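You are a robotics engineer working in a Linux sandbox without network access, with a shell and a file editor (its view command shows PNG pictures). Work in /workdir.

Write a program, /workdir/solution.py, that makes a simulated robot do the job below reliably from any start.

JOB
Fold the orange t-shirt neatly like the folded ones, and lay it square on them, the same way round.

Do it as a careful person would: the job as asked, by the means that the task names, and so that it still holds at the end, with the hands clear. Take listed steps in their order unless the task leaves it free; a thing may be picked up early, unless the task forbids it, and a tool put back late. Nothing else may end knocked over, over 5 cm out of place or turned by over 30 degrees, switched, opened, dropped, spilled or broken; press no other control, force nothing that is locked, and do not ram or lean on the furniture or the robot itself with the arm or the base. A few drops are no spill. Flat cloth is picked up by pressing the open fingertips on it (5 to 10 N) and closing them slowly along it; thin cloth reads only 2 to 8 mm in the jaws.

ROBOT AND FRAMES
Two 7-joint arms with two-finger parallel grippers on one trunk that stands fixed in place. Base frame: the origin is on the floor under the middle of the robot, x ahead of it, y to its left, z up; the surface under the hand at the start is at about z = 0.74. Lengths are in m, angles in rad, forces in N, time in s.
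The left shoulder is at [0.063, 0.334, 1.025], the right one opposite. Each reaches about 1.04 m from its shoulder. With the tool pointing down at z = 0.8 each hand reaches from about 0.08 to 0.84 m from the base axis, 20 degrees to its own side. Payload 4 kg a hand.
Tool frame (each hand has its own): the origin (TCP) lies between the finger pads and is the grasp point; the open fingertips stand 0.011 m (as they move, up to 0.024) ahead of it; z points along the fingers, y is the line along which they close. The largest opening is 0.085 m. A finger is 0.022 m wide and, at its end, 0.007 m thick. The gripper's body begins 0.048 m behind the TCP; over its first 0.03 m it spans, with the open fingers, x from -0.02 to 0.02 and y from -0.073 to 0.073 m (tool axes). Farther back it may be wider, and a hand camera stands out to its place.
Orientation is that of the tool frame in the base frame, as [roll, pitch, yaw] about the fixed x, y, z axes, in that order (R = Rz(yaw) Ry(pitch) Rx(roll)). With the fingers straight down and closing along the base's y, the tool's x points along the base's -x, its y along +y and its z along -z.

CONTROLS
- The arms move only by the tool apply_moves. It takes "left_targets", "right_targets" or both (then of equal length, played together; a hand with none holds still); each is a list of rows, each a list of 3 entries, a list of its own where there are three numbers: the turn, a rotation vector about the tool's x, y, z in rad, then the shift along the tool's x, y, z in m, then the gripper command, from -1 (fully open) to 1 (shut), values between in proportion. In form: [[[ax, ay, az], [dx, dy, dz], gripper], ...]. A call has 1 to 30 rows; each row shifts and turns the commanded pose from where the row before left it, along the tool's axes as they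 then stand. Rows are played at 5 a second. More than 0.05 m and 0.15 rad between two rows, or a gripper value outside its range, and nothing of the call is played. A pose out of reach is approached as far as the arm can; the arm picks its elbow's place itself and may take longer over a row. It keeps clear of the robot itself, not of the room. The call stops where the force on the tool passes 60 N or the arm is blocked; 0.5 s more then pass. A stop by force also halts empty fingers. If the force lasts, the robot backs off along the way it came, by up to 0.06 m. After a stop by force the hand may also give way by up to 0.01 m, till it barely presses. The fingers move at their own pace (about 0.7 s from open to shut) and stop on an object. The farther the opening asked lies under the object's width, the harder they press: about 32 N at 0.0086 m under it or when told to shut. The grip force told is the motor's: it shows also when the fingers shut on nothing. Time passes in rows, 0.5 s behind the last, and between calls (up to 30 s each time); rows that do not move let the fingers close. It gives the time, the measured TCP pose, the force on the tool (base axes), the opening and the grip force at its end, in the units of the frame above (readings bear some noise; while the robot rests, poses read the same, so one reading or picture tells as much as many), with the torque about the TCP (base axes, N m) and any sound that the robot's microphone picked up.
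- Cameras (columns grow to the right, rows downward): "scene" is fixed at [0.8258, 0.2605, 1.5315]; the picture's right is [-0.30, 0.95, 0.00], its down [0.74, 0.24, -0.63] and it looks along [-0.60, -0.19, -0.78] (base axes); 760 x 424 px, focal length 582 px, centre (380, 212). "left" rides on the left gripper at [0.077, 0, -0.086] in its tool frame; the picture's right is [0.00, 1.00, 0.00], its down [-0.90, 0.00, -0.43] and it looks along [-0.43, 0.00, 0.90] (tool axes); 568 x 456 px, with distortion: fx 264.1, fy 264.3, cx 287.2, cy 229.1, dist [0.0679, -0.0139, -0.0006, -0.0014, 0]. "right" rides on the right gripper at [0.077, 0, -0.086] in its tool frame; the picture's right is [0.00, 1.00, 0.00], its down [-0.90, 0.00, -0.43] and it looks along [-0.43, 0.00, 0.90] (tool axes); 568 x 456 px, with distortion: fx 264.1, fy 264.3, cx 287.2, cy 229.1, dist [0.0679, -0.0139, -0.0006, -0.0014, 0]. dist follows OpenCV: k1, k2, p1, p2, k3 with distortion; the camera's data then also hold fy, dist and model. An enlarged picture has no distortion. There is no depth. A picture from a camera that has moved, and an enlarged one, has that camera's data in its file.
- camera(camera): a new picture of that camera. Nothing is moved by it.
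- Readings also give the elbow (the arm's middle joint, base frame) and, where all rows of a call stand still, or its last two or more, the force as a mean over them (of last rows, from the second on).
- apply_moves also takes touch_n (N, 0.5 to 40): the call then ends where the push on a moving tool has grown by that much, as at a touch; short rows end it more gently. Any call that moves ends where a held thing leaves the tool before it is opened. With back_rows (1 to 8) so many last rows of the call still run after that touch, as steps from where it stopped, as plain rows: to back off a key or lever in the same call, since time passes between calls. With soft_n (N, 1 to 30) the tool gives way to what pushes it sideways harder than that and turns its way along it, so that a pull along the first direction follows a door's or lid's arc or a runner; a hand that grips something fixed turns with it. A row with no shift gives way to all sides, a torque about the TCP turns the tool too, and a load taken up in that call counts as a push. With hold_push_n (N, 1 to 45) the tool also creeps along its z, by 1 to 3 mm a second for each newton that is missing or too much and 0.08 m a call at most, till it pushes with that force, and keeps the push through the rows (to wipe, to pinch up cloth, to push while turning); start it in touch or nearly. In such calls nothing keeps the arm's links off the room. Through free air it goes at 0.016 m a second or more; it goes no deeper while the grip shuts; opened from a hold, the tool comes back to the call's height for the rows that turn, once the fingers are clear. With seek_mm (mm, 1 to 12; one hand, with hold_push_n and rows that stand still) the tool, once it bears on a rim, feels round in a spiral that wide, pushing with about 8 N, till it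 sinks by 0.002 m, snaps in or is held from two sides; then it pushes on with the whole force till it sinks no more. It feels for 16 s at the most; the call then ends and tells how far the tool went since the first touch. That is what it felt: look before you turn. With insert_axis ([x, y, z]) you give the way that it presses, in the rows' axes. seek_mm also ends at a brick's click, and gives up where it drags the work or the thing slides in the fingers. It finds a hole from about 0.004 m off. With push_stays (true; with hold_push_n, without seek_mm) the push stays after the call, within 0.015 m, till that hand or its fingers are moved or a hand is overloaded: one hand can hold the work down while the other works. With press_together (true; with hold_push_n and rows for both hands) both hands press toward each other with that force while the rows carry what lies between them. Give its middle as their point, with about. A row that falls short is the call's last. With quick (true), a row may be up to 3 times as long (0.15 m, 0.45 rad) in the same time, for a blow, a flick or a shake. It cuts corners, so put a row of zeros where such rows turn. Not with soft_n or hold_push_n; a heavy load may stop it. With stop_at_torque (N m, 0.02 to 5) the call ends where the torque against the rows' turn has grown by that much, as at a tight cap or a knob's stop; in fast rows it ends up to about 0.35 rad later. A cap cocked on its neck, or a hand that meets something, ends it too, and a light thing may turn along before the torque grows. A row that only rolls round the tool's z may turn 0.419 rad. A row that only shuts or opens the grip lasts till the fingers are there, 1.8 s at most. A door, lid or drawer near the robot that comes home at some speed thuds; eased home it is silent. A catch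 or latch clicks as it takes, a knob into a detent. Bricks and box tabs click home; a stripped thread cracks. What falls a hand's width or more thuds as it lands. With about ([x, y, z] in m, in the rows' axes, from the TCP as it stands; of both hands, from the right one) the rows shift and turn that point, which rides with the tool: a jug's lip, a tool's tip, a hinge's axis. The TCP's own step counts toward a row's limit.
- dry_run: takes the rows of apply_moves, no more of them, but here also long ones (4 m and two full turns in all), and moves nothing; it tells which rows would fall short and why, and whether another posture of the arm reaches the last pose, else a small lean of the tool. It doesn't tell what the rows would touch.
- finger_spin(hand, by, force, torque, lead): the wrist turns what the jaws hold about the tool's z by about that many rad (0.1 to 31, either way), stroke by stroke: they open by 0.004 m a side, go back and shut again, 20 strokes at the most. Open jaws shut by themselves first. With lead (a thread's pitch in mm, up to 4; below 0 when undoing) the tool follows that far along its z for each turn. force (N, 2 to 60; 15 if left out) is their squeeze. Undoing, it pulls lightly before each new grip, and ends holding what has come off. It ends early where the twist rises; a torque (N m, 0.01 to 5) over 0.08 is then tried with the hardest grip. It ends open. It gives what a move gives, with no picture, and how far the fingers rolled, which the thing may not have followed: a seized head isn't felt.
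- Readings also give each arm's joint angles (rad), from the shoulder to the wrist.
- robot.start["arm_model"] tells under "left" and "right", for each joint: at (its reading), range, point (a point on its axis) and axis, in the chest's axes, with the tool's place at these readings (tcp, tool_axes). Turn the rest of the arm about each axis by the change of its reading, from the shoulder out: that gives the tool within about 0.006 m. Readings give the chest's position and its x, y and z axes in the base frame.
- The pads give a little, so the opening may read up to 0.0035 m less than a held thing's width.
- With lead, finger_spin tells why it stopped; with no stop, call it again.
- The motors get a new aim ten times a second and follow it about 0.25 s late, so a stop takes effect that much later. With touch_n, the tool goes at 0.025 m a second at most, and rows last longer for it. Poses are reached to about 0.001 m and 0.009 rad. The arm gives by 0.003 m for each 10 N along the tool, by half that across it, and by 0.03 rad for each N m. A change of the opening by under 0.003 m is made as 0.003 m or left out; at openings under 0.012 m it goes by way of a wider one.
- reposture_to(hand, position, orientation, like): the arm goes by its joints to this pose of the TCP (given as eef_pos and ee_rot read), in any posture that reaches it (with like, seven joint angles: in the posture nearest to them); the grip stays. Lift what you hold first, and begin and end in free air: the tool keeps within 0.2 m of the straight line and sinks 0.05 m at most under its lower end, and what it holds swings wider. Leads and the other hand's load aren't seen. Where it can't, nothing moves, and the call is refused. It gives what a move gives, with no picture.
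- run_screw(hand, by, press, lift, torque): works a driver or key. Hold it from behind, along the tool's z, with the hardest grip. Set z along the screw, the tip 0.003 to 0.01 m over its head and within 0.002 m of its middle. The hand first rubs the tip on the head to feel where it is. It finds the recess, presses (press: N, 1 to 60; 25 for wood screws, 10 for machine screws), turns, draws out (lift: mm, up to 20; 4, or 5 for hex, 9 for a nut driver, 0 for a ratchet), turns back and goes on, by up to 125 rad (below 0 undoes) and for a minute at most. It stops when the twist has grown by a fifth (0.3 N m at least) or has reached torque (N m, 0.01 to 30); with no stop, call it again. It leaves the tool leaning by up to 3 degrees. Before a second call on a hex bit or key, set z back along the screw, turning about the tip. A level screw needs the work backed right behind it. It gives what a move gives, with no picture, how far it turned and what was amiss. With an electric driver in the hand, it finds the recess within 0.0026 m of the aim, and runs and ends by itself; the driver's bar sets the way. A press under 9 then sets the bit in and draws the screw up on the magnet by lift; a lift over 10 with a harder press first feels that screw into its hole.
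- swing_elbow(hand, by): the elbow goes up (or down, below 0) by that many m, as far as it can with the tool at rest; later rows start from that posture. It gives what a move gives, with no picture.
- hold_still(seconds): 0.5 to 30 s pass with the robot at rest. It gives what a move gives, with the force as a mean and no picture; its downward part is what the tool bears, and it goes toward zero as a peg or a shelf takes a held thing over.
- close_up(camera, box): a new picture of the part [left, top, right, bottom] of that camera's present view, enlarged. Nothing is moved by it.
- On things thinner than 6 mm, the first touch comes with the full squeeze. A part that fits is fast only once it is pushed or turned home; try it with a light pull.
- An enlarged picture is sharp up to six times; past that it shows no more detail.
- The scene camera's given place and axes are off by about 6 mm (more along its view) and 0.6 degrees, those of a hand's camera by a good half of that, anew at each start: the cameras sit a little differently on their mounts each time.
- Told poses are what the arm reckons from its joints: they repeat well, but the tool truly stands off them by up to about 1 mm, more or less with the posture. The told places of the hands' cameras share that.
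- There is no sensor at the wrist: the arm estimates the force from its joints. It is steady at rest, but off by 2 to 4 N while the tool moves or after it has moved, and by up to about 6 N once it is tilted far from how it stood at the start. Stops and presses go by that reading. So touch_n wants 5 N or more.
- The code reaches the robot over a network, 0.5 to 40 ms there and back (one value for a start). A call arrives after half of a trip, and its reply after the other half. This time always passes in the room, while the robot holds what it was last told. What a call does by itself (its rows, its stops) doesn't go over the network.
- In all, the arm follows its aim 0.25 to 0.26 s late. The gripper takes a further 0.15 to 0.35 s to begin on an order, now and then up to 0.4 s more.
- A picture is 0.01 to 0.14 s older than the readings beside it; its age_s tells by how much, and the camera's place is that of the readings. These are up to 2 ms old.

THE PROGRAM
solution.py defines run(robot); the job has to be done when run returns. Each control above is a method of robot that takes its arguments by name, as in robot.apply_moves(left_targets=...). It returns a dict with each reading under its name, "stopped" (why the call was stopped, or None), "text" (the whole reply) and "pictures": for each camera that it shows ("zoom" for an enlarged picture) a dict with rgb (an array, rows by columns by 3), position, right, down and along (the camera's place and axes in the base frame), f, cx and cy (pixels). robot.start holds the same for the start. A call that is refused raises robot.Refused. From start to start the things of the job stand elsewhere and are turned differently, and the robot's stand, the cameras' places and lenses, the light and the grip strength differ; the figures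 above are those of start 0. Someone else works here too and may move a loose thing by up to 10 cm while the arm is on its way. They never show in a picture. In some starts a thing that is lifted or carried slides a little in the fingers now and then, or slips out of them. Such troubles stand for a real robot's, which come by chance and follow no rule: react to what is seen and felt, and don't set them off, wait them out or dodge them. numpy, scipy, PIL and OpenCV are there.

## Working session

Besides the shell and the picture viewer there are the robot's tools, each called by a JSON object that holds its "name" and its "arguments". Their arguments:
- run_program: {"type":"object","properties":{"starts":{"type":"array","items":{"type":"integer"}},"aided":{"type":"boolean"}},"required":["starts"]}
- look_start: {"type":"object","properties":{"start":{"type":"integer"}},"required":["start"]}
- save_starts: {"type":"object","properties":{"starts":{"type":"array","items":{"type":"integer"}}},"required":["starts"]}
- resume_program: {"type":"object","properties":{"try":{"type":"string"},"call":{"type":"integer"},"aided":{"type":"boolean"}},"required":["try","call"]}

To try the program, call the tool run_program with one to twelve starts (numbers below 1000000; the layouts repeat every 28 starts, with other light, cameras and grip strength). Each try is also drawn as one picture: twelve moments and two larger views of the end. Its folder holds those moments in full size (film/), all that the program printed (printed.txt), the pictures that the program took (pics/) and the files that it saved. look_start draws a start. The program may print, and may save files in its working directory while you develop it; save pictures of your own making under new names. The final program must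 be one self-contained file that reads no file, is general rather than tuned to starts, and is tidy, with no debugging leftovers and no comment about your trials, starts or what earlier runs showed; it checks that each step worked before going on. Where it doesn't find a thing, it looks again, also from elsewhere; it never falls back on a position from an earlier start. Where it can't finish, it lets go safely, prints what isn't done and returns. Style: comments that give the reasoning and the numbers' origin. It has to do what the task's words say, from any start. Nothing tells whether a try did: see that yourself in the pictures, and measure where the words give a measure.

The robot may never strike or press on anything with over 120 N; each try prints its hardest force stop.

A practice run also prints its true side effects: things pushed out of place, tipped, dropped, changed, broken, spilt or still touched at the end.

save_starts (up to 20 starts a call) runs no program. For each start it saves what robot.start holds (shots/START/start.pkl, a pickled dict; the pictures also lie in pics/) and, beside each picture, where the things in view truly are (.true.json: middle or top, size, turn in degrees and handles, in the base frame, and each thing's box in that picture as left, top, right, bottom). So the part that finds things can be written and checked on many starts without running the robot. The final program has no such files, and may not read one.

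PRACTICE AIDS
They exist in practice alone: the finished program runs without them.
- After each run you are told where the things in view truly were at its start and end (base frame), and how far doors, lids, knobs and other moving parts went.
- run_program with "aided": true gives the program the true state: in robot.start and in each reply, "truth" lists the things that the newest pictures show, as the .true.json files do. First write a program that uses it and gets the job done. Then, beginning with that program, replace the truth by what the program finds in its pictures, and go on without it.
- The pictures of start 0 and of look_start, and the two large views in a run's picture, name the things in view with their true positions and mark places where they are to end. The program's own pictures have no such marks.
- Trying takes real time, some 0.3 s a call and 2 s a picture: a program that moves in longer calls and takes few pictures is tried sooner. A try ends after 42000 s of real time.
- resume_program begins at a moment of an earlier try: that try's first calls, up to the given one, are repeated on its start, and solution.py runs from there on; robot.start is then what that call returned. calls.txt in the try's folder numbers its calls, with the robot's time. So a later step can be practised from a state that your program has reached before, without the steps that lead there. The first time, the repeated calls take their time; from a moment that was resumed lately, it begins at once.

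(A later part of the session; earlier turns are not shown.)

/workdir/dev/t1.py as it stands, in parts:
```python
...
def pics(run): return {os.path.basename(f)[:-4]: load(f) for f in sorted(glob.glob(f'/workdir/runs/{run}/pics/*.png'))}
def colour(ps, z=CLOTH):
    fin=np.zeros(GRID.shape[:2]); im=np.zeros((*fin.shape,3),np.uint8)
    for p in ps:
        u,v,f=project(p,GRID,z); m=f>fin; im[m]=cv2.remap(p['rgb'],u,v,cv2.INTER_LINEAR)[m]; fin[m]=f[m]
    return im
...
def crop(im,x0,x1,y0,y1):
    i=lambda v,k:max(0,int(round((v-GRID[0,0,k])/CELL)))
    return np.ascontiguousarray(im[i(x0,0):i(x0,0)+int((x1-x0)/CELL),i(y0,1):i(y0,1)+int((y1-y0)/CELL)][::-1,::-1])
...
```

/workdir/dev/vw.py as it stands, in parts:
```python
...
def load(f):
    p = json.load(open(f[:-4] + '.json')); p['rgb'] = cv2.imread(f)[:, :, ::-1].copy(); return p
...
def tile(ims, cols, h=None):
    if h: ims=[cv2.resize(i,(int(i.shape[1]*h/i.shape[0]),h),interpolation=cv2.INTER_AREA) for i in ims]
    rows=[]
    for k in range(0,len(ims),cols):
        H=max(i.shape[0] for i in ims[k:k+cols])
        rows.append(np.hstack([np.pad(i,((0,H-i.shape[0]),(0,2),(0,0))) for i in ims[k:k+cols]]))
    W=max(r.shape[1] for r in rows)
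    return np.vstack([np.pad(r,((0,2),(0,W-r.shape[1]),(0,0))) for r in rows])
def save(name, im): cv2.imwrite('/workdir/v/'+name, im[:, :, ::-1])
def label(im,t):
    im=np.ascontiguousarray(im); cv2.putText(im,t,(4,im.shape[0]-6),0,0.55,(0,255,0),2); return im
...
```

View /workdir/v/p.jpg

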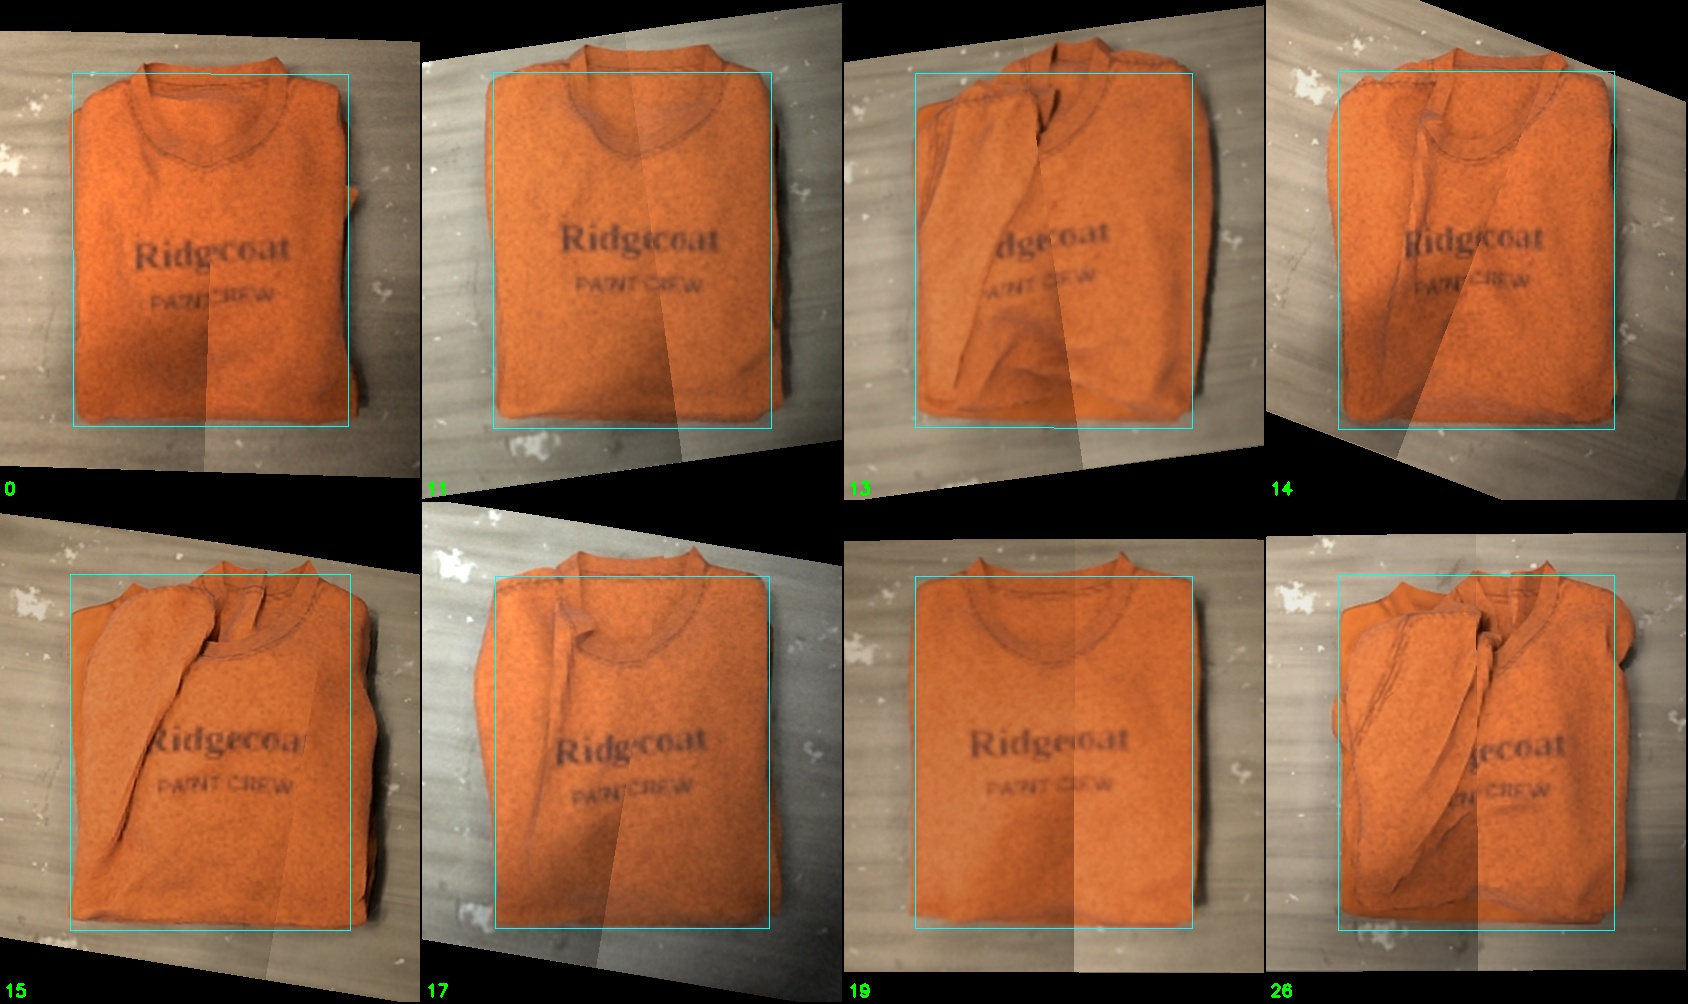

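```bash
cd /workdir; cat > dev/stages.py <<'E'
# stages.py RUN k [starts]: top view at the k-th look of each run (k may be a list a,b,c)
import sys,re
exec(open('/workdir/dev/t1.py').read())
def looks(d):
    """lists of pictures for each '>> look'"""
    fs=sorted(glob.glob(d+'/pics/*.png')); fs=[f for f in fs if '/000_' not in f]
    out=[];cur=None;i=0
    for l in open(d+'/log.txt'):
        if l.startswith('>> '): 
            cur=[] ; out.append((l.split()[1],cur))
        elif re.match(r'#\d+ camera',l):
            if cur is not None and i<len(fs): cur.append(fs[i])
            i+=1
    return out
if __name__=='__main__':
    out=[]
    ds=sorted(glob.glob(f'/workdir/runs/{sys.argv[1]}_start*'),key=lambda d:int(d.split('start')[1]))
    ks=[int(k) for k in sys.argv[2].split(',')]
    for d in ds:
        s=int(d.split('start')[1])
        if len(sys.argv)>3 and str(s) not in sys.argv[3:]: continue
        L=[c for n,c in looks(d) if n=='look']
        for k in ks:
            if k>=len(L): continue
            ps=[load(f) for f in L[k] if 'left' in f][-3:]
            im=colour(ps); y=ps[0]['position'][1]
            im=np.clip(im*(200/np.percentile(im[...,0][im[...,0]>0],92)),0,255).astype(np.uint8)
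            out.append(label(crop(im,0.15,1.13,y-0.36,y+0.36),f'{s} look{k}'))
    save('p.jpg',tile(out,int(os.environ.get('C',6)),int(os.environ.get('H',400))))
E
python dev/stages.py 019 1; cp v/p.jpg v/a.jpg; python dev/stages.py 019 2; cp v/p.jpg v/b.jpg
```

```text
(no output)
```

View /workdir/v/a.jpg

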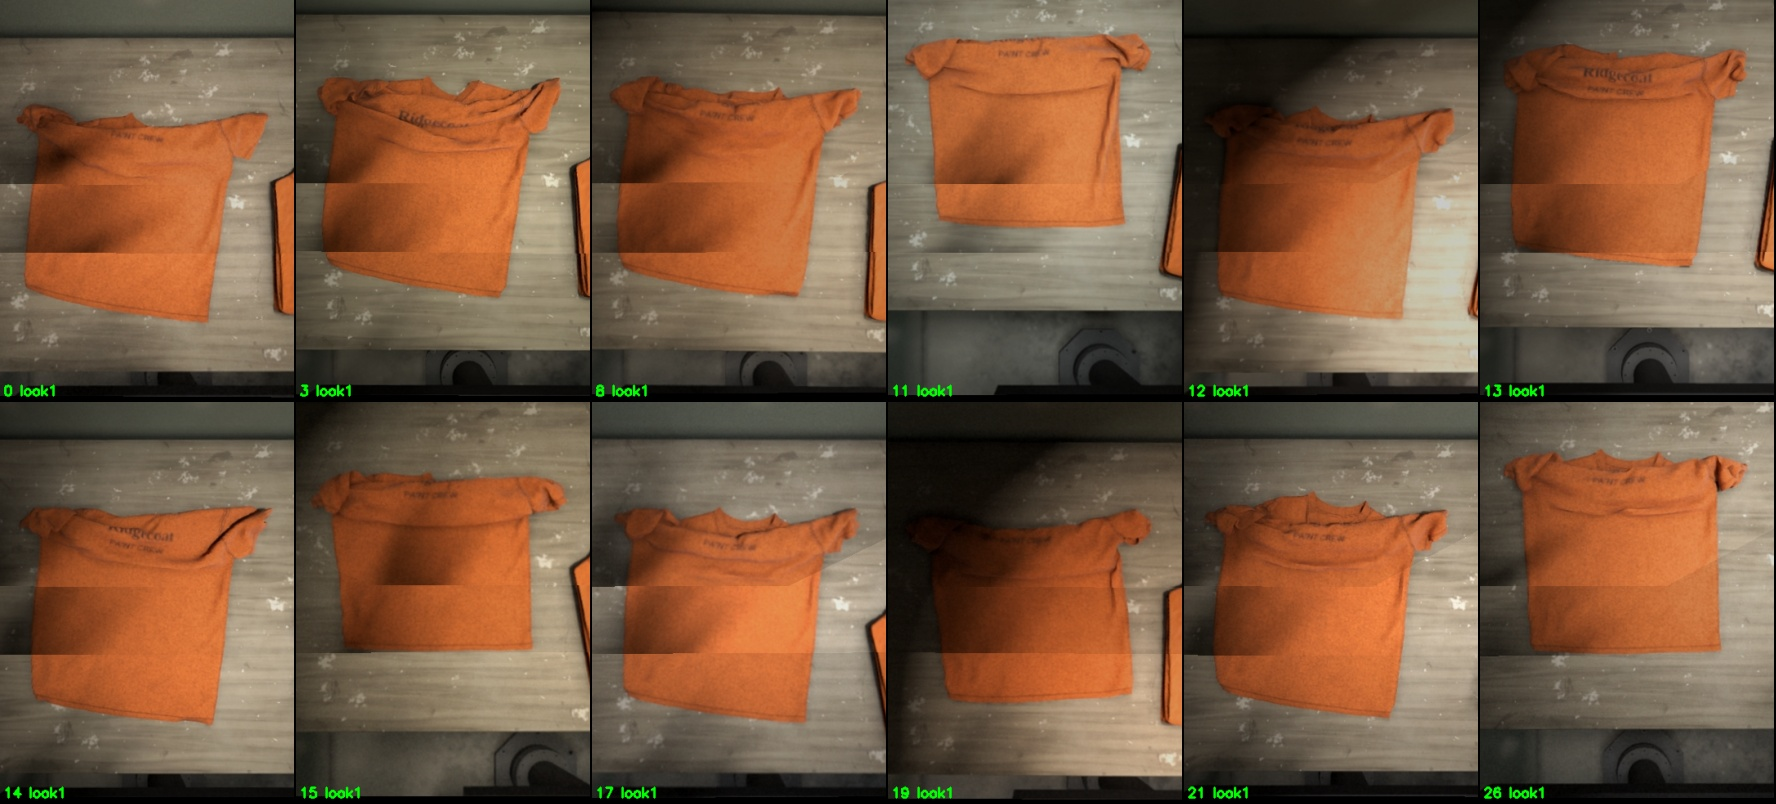

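View /workdir/v/b.jpg

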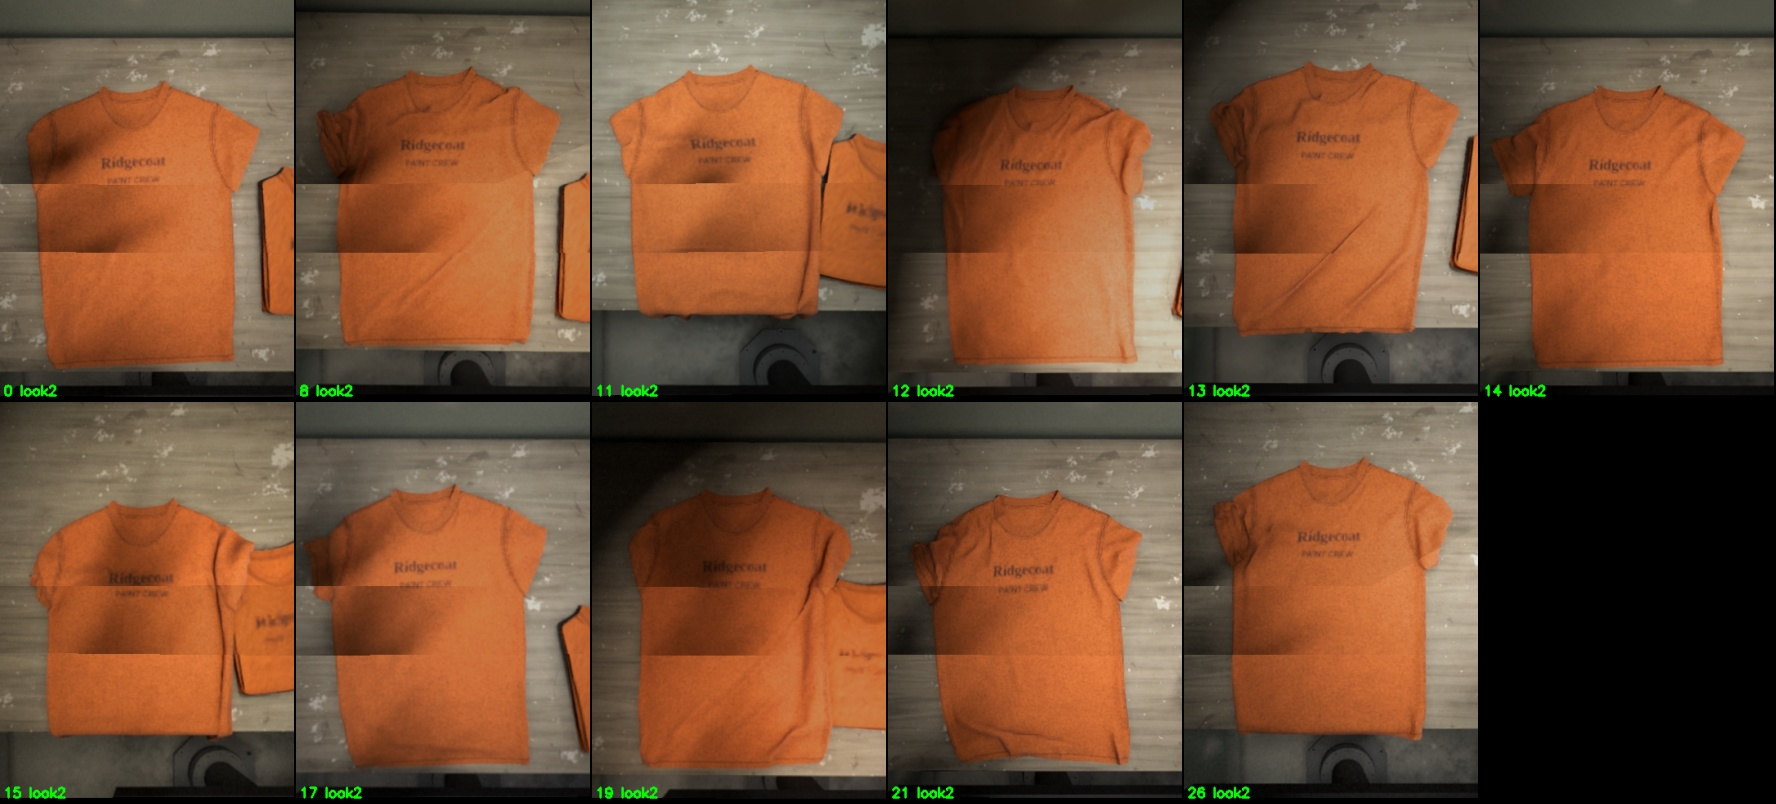

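```bash
cd /workdir; python dev/stages.py 019 3; cp v/p.jpg v/a.jpg; H=470 C=4 python dev/stages.py 019 4; cp v/p.jpg v/b.jpg
```

```text
(no output)
```

View /workdir/v/a.jpg

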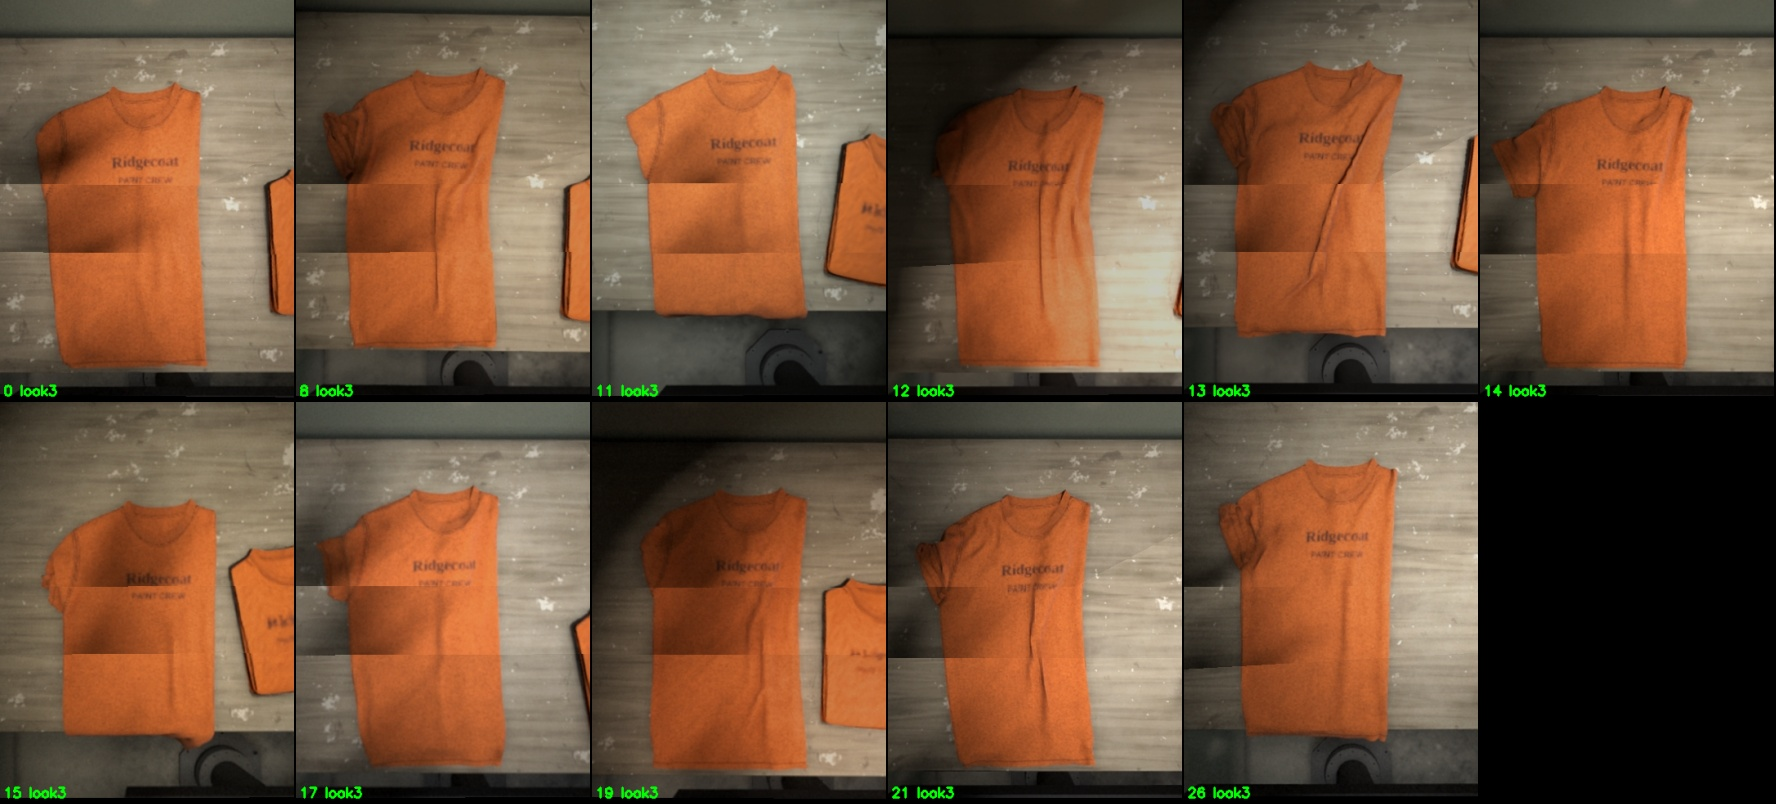

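View /workdir/v/b.jpg

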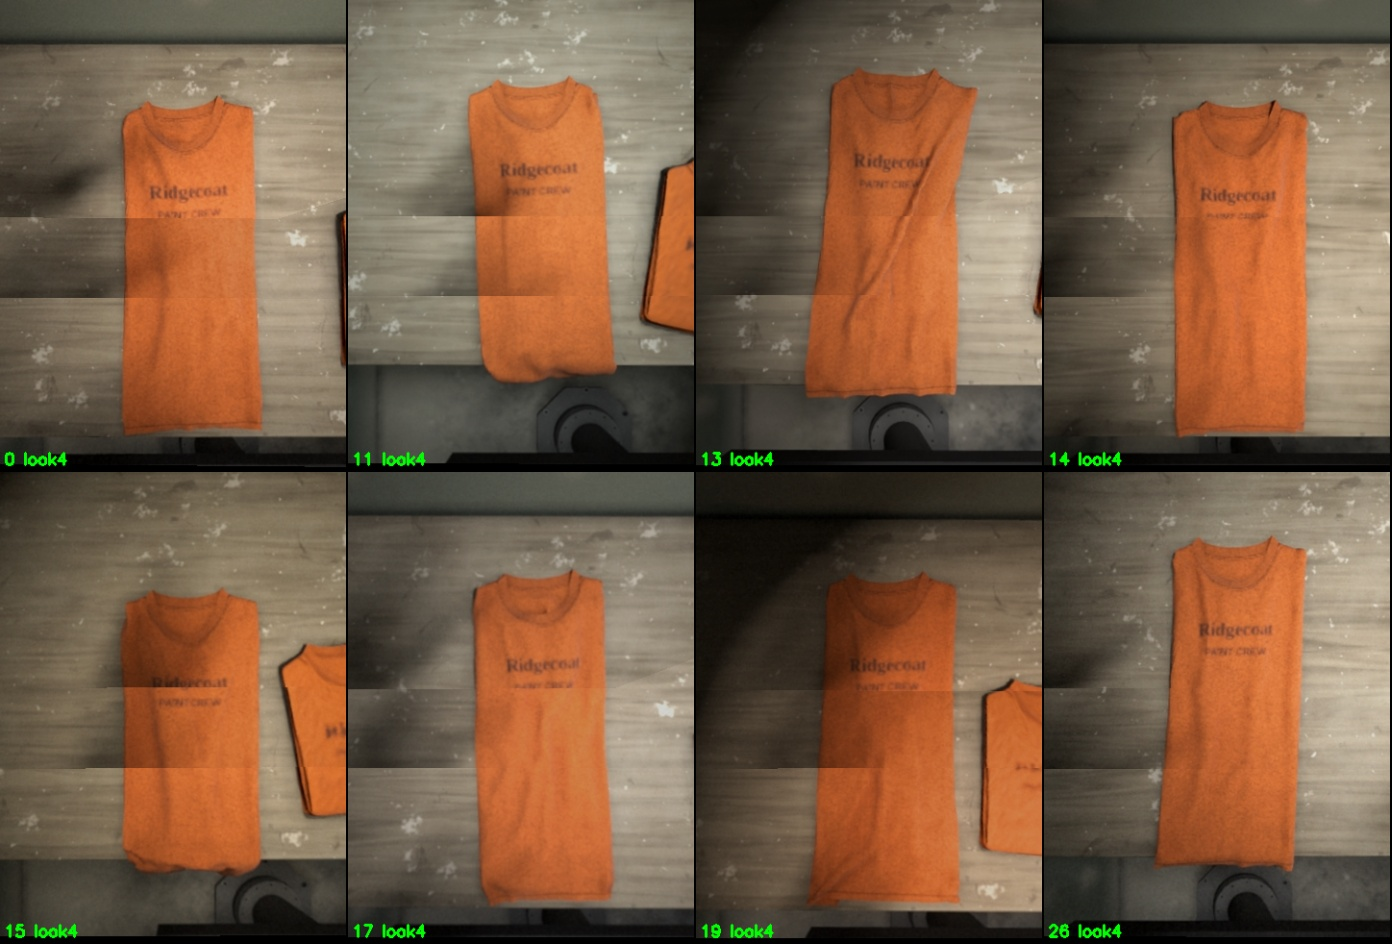

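```bash
cd /workdir; for s in 8 12 21; do echo == $s; tail -42 runs/019_start$s/log.txt | grep -v '   T ' | cut -c1-330 | tail -28; done; echo == 3; tail -12 runs/019_start3/log.txt | cut -c1-400
```

```text
== 8
       J [0.13, 1.03, 0.27, 0.58, -0.32, 0.98, 0.17] [0.08, 0.25, 0.11, 1.08, -0.03, 1.66, 0.02]
#86 [ 2090s] t=155.5 apply3 l [0.906, 0.272, 0.873] w=0.04 Fz=3.9 r [0.518, -0.329, 1.202] w=0.0851 Fz=1.1 
       J [0.11, 1.2, 0.26, 0.46, -0.31, 1.02, 0.15] [0.08, 0.25, 0.11, 1.08, -0.03, 1.66, 0.02]
#87 [ 2115s] t=165.2 apply17 l [0.905, 0.272, 0.87] w=0.04 Fz=3.3 r [0.303, 0.272, 0.969] w=0.0425 Fz=2.1 ["right hand out of reach, approached as far as the arm can: row 16 (row 16: the arm would meet the robot's body; short by 0.021 m and 0.035 rad)"]
       J [0.11, 1.21, 0.26, 0.46, -0.31, 1.02, 0.15] [-1.58, -0.92, -3.06, 2.0, -0.84, -1.35, -0.32]
#88 [ 2120s] t=167.2 apply6 l [0.905, 0.272, 0.87] w=0.04 Fz=3.4 r [0.289, 0.342, 0.863] w=0.0425 Fz=0.9 
       J [0.11, 1.21, 0.26, 0.46, -0.31, 1.02, 0.15] [-1.59, -0.91, -3.04, 1.58, -1.47, -0.65, 0.79]
>> lies_as_seen
#89 camera left
#90 camera right
   seen True
#91 [ 2401s] t=176.7 apply13 l [0.906, 0.272, 0.798] w=0.0022 Fz=1.7 r [0.289, 0.341, 0.793] w=0.0019 Fz=0.1 
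       J [0.12, 1.27, 0.28, 0.54, -0.36, 0.88, 0.19] [-1.57, -1.05, -3.02, 1.56, -1.35, -0.65, 0.6]
   grasps {'left': ([0.905, 0.272], -7, 27, 0.0), 'right': ([0.3, 0.349], 35, 57, 0.0)}
>> carry
#92 [ 2445s] t=177.8 apply17 l [0.901, 0.223, 0.882] w=0.0022 Fz=1.7 r [0.282, 0.307, 0.849] w=0.0019 Fz=0.8 ["right hand out of reach, approached as far as the arm can: row 3 (row 3: the arm would meet the robot's body; short by 0.033 m and 0.017 rad)"]
       J [0.21, 1.13, 0.31, 0.64, -0.34, 0.87, 0.12] [-1.58, -0.9, -3.06, 1.72, -1.3, -0.7, 0.57]
#93 [ 2478s] t=178.7 apply15 l [0.899, 0.204, 0.895] w=0.0022 Fz=2.6 r [0.282, 0.308, 0.849] w=0.0019 Fz=1.0 ["right hand out of reach, approached as far as the arm can: row 1 (row 1: the arm would meet the robot's body; short by 0.031 m and 0.0 rad)"]
       J [0.24, 1.11, 0.31, 0.65, -0.34, 0.86, 0.1] [-1.58, -0.9, -3.06, 1.72, -1.3, -0.7, 0.56]
#94 [ 2503s] t=179.4 apply15 l [0.897, 0.193, 0.901] w=0.0022 Fz=1.5 r [0.282, 0.308, 0.849] w=0.0019 Fz=1.1 ["right hand out of reach, approached as far as the arm can: row 1 (row 1: the arm would meet the robot's body; short by 0.031 m and 0.0 rad)"]
       J [0.26, 1.1, 0.32, 0.64, -0.33, 0.87, 0.08] [-1.58, -0.9, -3.06, 1.72, -1.3, -0.7, 0.56]
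#95 [ 2531s] t=180.3 apply15 l [0.894, 0.185, 0.905] w=0.0022 Fz=2.4 r [0.282, 0.308, 0.849] w=0.0019 Fz=0.9 ["right hand out of reach, approached as far as the arm can: row 1 (row 1: the arm would meet the robot's body; short by 0.031 m and 0.0 rad)"]
       J [0.26, 1.1, 0.32, 0.65, -0.33, 0.87, 0.07] [-1.58, -0.9, -3.05, 1.72, -1.3, -0.7, 0.56]
#96 [ 2578s] t=181.7 apply15 l [0.895, 0.18, 0.908] w=0.0022 Fz=3.1 r [0.282, 0.308, 0.849] w=0.0019 Fz=1.1 ["right hand out of reach, approached as far as the arm can: row 1 (row 1: the arm would meet the robot's body; short by 0.031 m and 0.0 rad)"]
       J [0.28, 1.09, 0.32, 0.66, -0.33, 0.86, 0.06] [-1.58, -0.9, -3.05, 1.72, -1.3, -0.7, 0.56]
#97 [ 2601s] t=182.4 apply15 l [0.894, 0.176, 0.91] w=0.0022 Fz=2.6 r [0.282, 0.308, 0.849] w=0.0019 Fz=0.9 ["right hand out of reach, approached as far as the arm can: row 1 (row 1: the arm would meet the robot's body; short by 0.031 m and 0.0 rad)"]
       J [0.28, 1.09, 0.33, 0.65, -0.32, 0.86, 0.05] [-1.58, -0.9, -3.05, 1.72, -1.3, -0.7, 0.56]
TROUBLE the arms cannot follow the path
== 12
#80 camera left
#81 [ 2164s] t=155.9 apply5 l [0.338, 0.083, 1.203] w=0.0852 Fz=1.2 r [0.518, -0.369, 1.202] w=0.0852 Fz=-0.3 
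       J [1.09, 0.06, 0.3, 1.31, 0.1, 1.66, -0.78] [-0.06, 0.25, 0.06, 1.08, -0.04, 1.66, 0.1]
#82 camera left
#83 [ 2173s] t=159.1 apply9 l [0.718, 0.159, 1.17] w=0.0852 Fz=-1.6 r [0.518, -0.369, 1.202] w=0.0852 Fz=-0.6 
       J [0.45, 0.67, 0.43, 0.61, -0.19, 1.48, -0.19] [-0.06, 0.25, 0.06, 1.08, -0.04, 1.66, 0.1]
#84 camera left
>> tuck
>> take
#85 [ 2182s] t=161.8 apply6 l [0.866, 0.202, 0.969] w=0.0405 Fz=1.1 r [0.518, -0.369, 1.202] w=0.0852 Fz=-0.7 
       J [0.26, 1.01, 0.36, 0.59, -0.33, 1.08, 0.03] [-0.06, 0.25, 0.06, 1.08, -0.04, 1.66, 0.1]
#86 [ 2186s] t=163.0 apply3 l [0.869, 0.201, 0.871] w=0.0405 Fz=1.8 r [0.518, -0.369, 1.203] w=0.0852 Fz=-0.2 
       J [0.26, 1.13, 0.34, 0.62, -0.32, 0.99, 0.04] [-0.06, 0.25, 0.06, 1.08, -0.03, 1.66, 0.1]
#87 [ 2214s] t=173.4 apply16 l [0.868, 0.201, 0.869] w=0.0405 Fz=0.1 r [0.274, 0.188, 0.979] w=0.0423 Fz=-0.5 ["right hand out of reach, approached as far as the arm can: row 15 (row 15: the arm would meet the robot's body; short by 0.021 m and 0.035 rad)"]
       J [0.26, 1.14, 0.34, 0.62, -0.32, 0.99, 0.04] [-1.45, -0.57, -3.0, 2.1, -1.28, -0.9, -0.0]
#88 [ 2217s] t=174.1 apply4 l [0.868, 0.201, 0.869] w=0.0405 Fz=0.1 r [0.272, 0.189, 0.978] w=0.0423 Fz=-0.2 ["right hand out of reach, approached as far as the arm can: row 1 (row 1: the arm would meet the robot's body; short by 0.032 m and 0.122 rad)"]
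       J [0.26, 1.14, 0.34, 0.62, -0.32, 0.99, 0.04] [-1.45, -0.57, -3.0, 2.09, -1.29, -0.89, 0.01]
#89 [ 2219s] t=174.8 apply4 l [0.869, 0.201, 0.869] w=0.0405 Fz=0.1 r [0.273, 0.189, 0.978] w=0.0423 Fz=-0.2 ["right hand out of reach, approached as far as the arm can: row 1 (row 1: the arm would meet the robot's body; short by 0.033 m and 0.122 rad)"]
       J [0.26, 1.14, 0.34, 0.62, -0.32, 0.99, 0.04] [-1.45, -0.57, -3.0, 2.09, -1.29, -0.89, 0.01]
#90 [ 2221s] t=175.6 apply4 l [0.869, 0.201, 0.869] w=0.0405 Fz=0.1 r [0.273, 0.189, 0.978] w=0.0423 Fz=-0.2 ["right hand out of reach, approached as far as the arm can: row 1 (row 1: the arm would meet the robot's body; short by 0.033 m and 0.122 rad)"]
       J [0.26, 1.14, 0.34, 0.62, -0.32, 0.99, 0.04] [-1.45, -0.57, -3.0, 2.09, -1.29, -0.89, 0.01]
#91 [ 2223s] t=176.3 apply4 l [0.868, 0.201, 0.869] w=0.0405 Fz=0.0 r [0.273, 0.189, 0.978] w=0.0423 Fz=-0.2 ["right hand out of reach, approached as far as the arm can: row 1 (row 1: the arm would meet the robot's body; short by 0.033 m and 0.122 rad)"]
       J [0.26, 1.14, 0.34, 0.62, -0.32, 0.99, 0.04] [-1.45, -0.57, -3.0, 2.09, -1.29, -0.89, 0.01]
#92 [ 2225s] t=177.0 apply4 l [0.869, 0.201, 0.869] w=0.0405 Fz=0.0 r [0.273, 0.189, 0.978] w=0.0423 Fz=-0.2 ["right hand out of reach, approached as far as the arm can: row 1 (row 1: the arm would meet the robot's body; short by 0.033 m and 0.122 rad)"]
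       J [0.26, 1.14, 0.34, 0.62, -0.32, 0.99, 0.04] [-1.45, -0.57, -3.0, 2.09, -1.29, -0.89, 0.01]
#93 [ 2227s] t=177.7 apply4 l [0.868, 0.201, 0.869] w=0.0405 Fz=0.1 r [0.273, 0.189, 0.978] w=0.0423 Fz=-0.1 ["right hand out of reach, approached as far as the arm can: row 1 (row 1: the arm would meet the robot's body; short by 0.033 m and 0.122 rad)"]
       J [0.26, 1.14, 0.34, 0.62, -0.32, 0.99, 0.04] [-1.45, -0.57, -3.0, 2.09, -1.29, -0.89, 0.01]
TROUBLE the arms cannot follow the path
== 21
#80 camera left
#81 [ 2188s] t=155.4 apply5 l [0.335, 0.095, 1.204] w=0.0853 Fz=-0.4 r [0.517, -0.353, 1.204] w=0.0853 Fz=0.7 
       J [0.98, 0.04, 0.2, 1.33, 0.1, 1.66, -0.77] [0.0, 0.25, 0.09, 1.08, -0.04, 1.66, 0.08]
#82 camera left
#83 [ 2198s] t=158.7 apply9 l [0.716, 0.167, 1.169] w=0.0853 Fz=-0.4 r [0.517, -0.353, 1.204] w=0.0853 Fz=0.4 
       J [0.42, 0.64, 0.36, 0.65, -0.14, 1.45, -0.18] [0.0, 0.25, 0.09, 1.08, -0.04, 1.66, 0.08]
#84 camera left
>> tuck
>> take
#85 [ 2205s] t=160.8 apply6 l [0.846, 0.226, 0.97] w=0.0403 Fz=1.4 r [0.517, -0.353, 1.204] w=0.0853 Fz=0.5 
       J [0.22, 0.99, 0.28, 0.6, -0.23, 1.15, -0.03] [0.0, 0.25, 0.09, 1.08, -0.04, 1.66, 0.08]
#86 [ 2208s] t=162.1 apply3 l [0.849, 0.226, 0.868] w=0.0403 Fz=0.2 r [0.517, -0.353, 1.204] w=0.0853 Fz=0.9 
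       J [0.2, 1.17, 0.26, 0.5, -0.23, 1.18, -0.04] [0.0, 0.25, 0.09, 1.08, -0.04, 1.66, 0.08]
#87 [ 2234s] t=171.3 apply16 l [0.849, 0.226, 0.868] w=0.0403 Fz=-0.2 r [0.27, 0.181, 0.981] w=0.0418 Fz=0.7 ["right hand out of reach, approached as far as the arm can: row 15 (row 15: the arm would meet the robot's body; short by 0.02 m and 0.035 rad)"]
       J [0.2, 1.17, 0.26, 0.5, -0.23, 1.17, -0.04] [-1.41, -0.54, -2.95, 2.06, 1.7, 0.83, -2.98]
#88 [ 2238s] t=172.8 apply4 l [0.849, 0.226, 0.868] w=0.0403 Fz=-0.1 r [0.271, 0.18, 0.981] w=0.0418 Fz=0.6 ["right hand out of reach, approached as far as the arm can: row 1 (row 1: the arm would meet the robot's body; short by 0.034 m and 0.105 rad)"]
       J [0.2, 1.17, 0.26, 0.5, -0.23, 1.17, -0.04] [-1.41, -0.54, -2.94, 2.06, 1.7, 0.83, -2.98]
#89 [ 2240s] t=173.5 apply4 l [0.849, 0.226, 0.868] w=0.0403 Fz=-0.2 r [0.271, 0.18, 0.981] w=0.0418 Fz=0.6 ["right hand out of reach, approached as far as the arm can: row 1 (row 1: the arm would meet the robot's body; short by 0.034 m and 0.105 rad)"]
       J [0.2, 1.16, 0.26, 0.5, -0.23, 1.17, -0.04] [-1.41, -0.54, -2.94, 2.06, 1.7, 0.83, -2.98]
#90 [ 2242s] t=174.3 apply4 l [0.849, 0.226, 0.868] w=0.0403 Fz=-0.2 r [0.271, 0.18, 0.981] w=0.0418 Fz=0.6 ["right hand out of reach, approached as far as the arm can: row 1 (row 1: the arm would meet the robot's body; short by 0.034 m and 0.105 rad)"]
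       J [0.2, 1.16, 0.26, 0.5, -0.23, 1.17, -0.04] [-1.41, -0.54, -2.94, 2.06, 1.7, 0.83, -2.98]
#91 [ 2243s] t=175.0 apply4 l [0.849, 0.226, 0.868] w=0.0403 Fz=-0.1 r [0.271, 0.18, 0.981] w=0.0418 Fz=0.6 ["right hand out of reach, approached as far as the arm can: row 1 (row 1: the arm would meet the robot's body; short by 0.034 m and 0.105 rad)"]
       J [0.2, 1.16, 0.26, 0.5, -0.23, 1.17, -0.04] [-1.41, -0.54, -2.94, 2.06, 1.7, 0.83, -2.98]
#92 [ 2245s] t=175.7 apply4 l [0.849, 0.226, 0.868] w=0.0403 Fz=-0.1 r [0.271, 0.18, 0.981] w=0.0418 Fz=0.6 ["right hand out of reach, approached as far as the arm can: row 1 (row 1: the arm would meet the robot's body; short by 0.034 m and 0.105 rad)"]
       J [0.2, 1.16, 0.26, 0.5, -0.23, 1.17, -0.04] [-1.41, -0.54, -2.94, 2.06, 1.7, 0.83, -2.98]
#93 [ 2247s] t=176.4 apply4 l [0.849, 0.226, 0.868] w=0.0403 Fz=-0.1 r [0.271, 0.18, 0.981] w=0.0418 Fz=0.6 ["right hand out of reach, approached as far as the arm can: row 1 (row 1: the arm would meet the robot's body; short by 0.034 m and 0.105 rad)"]
       J [0.2, 1.16, 0.26, 0.5, -0.23, 1.17, -0.04] [-1.41, -0.54, -2.94, 2.06, 1.7, 0.83, -2.98]
TROUBLE the arms cannot follow the path
== 3
#51 camera left
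#52 camera right
   seen True
#53 [ 1190s] t=100.1 apply13 l [0.496, 0.388, 0.795] w=0.0023 Fz=0.4 r [0.417, 0.019, 0.794] w=0.0055 Fz=-0.1 
       J [0.05, 0.66, 0.28, 1.87, -0.28, 0.65, 0.4] [0.64, 0.76, -0.21, 1.64, 0.22, 0.76, -0.95]
       T {'centre': [0.749, 0.167, 0.753], 'corners': [[0.903, 0.43, 0.755], [0.472, 0.387, 0.767], [0.396, 0.017, 0.782], [0.928, -0.138, 0.759]], 'top_z': 0.799, 'own_corners': [[0.516, 0.391, 0.742], [0.408, 0.017, 0.767], [0.895, -0.13, 0.744], [0.85, 0.398, 0.791]], 'lies_open': 0.65, 'neck': [0.894, 0.116, 0.742]}
   grasps {'left': ([0.494, 0.386], 0, 0, 0.0), 'right': ([0.416, 0.018], 0, 0, 0.0)}
>> carry
#54 [ 1326s] t=103.7 apply23 l [0.597, 0.312, 1.47] w=0.0023 Fz=0.7 r [0.596, -0.107, 1.469] w=0.0 Fz=4.0 ['stopped in row 13 (right hand): the held thing left the tool; the commanded pose is now the measured one']
       J [0.27, 0.16, 0.39, 0.65, -0.18, 1.44, -0.18] [0.22, 0.21, -0.28, 0.67, 0.1, 1.28, -0.22]
       T {'centre': [0.666, 0.333, 1.026], 'corners': [[0.755, 0.383, 0.953], [0.633, 0.442, 0.785], [0.59, 0.233, 0.997], [0.742, 0.225, 1.015]], 'top_z': 1.473, 'own_corners': [[0.607, 0.332, 1.405], [0.591, 0.261, 1.056], [0.732, 0.346, 0.741], [0.679, 0.429, 0.936]], 'lies_open': 0.1, 'neck': [0.658, 0.446, 0.764]}
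TROUBLE stopped in row 13 (right hand): the held thing left the tool; the commanded pose is now the measured one
```

```bash
cd /workdir; cat > dev/scenes.py <<'E'
import sys
exec(open('/workdir/dev/t1.py').read())
run=sys.argv[1]; n=int(sys.argv[2]); out=[]
for s in sys.argv[3:]:
    ps=pics(f'{run}_start{s}'); ks=[k for k in ps if 'scene' in k][-n:]
    out+=[label(ps[k]['rgb'],f'{s} {k}') for k in ks]
save('p.jpg',tile(out,int(os.environ.get('C',4)),int(os.environ.get('H',250))))
E
python dev/scenes.py 019 2 0 11 13 14 15 17 19 26
```

```text
(no output)
```

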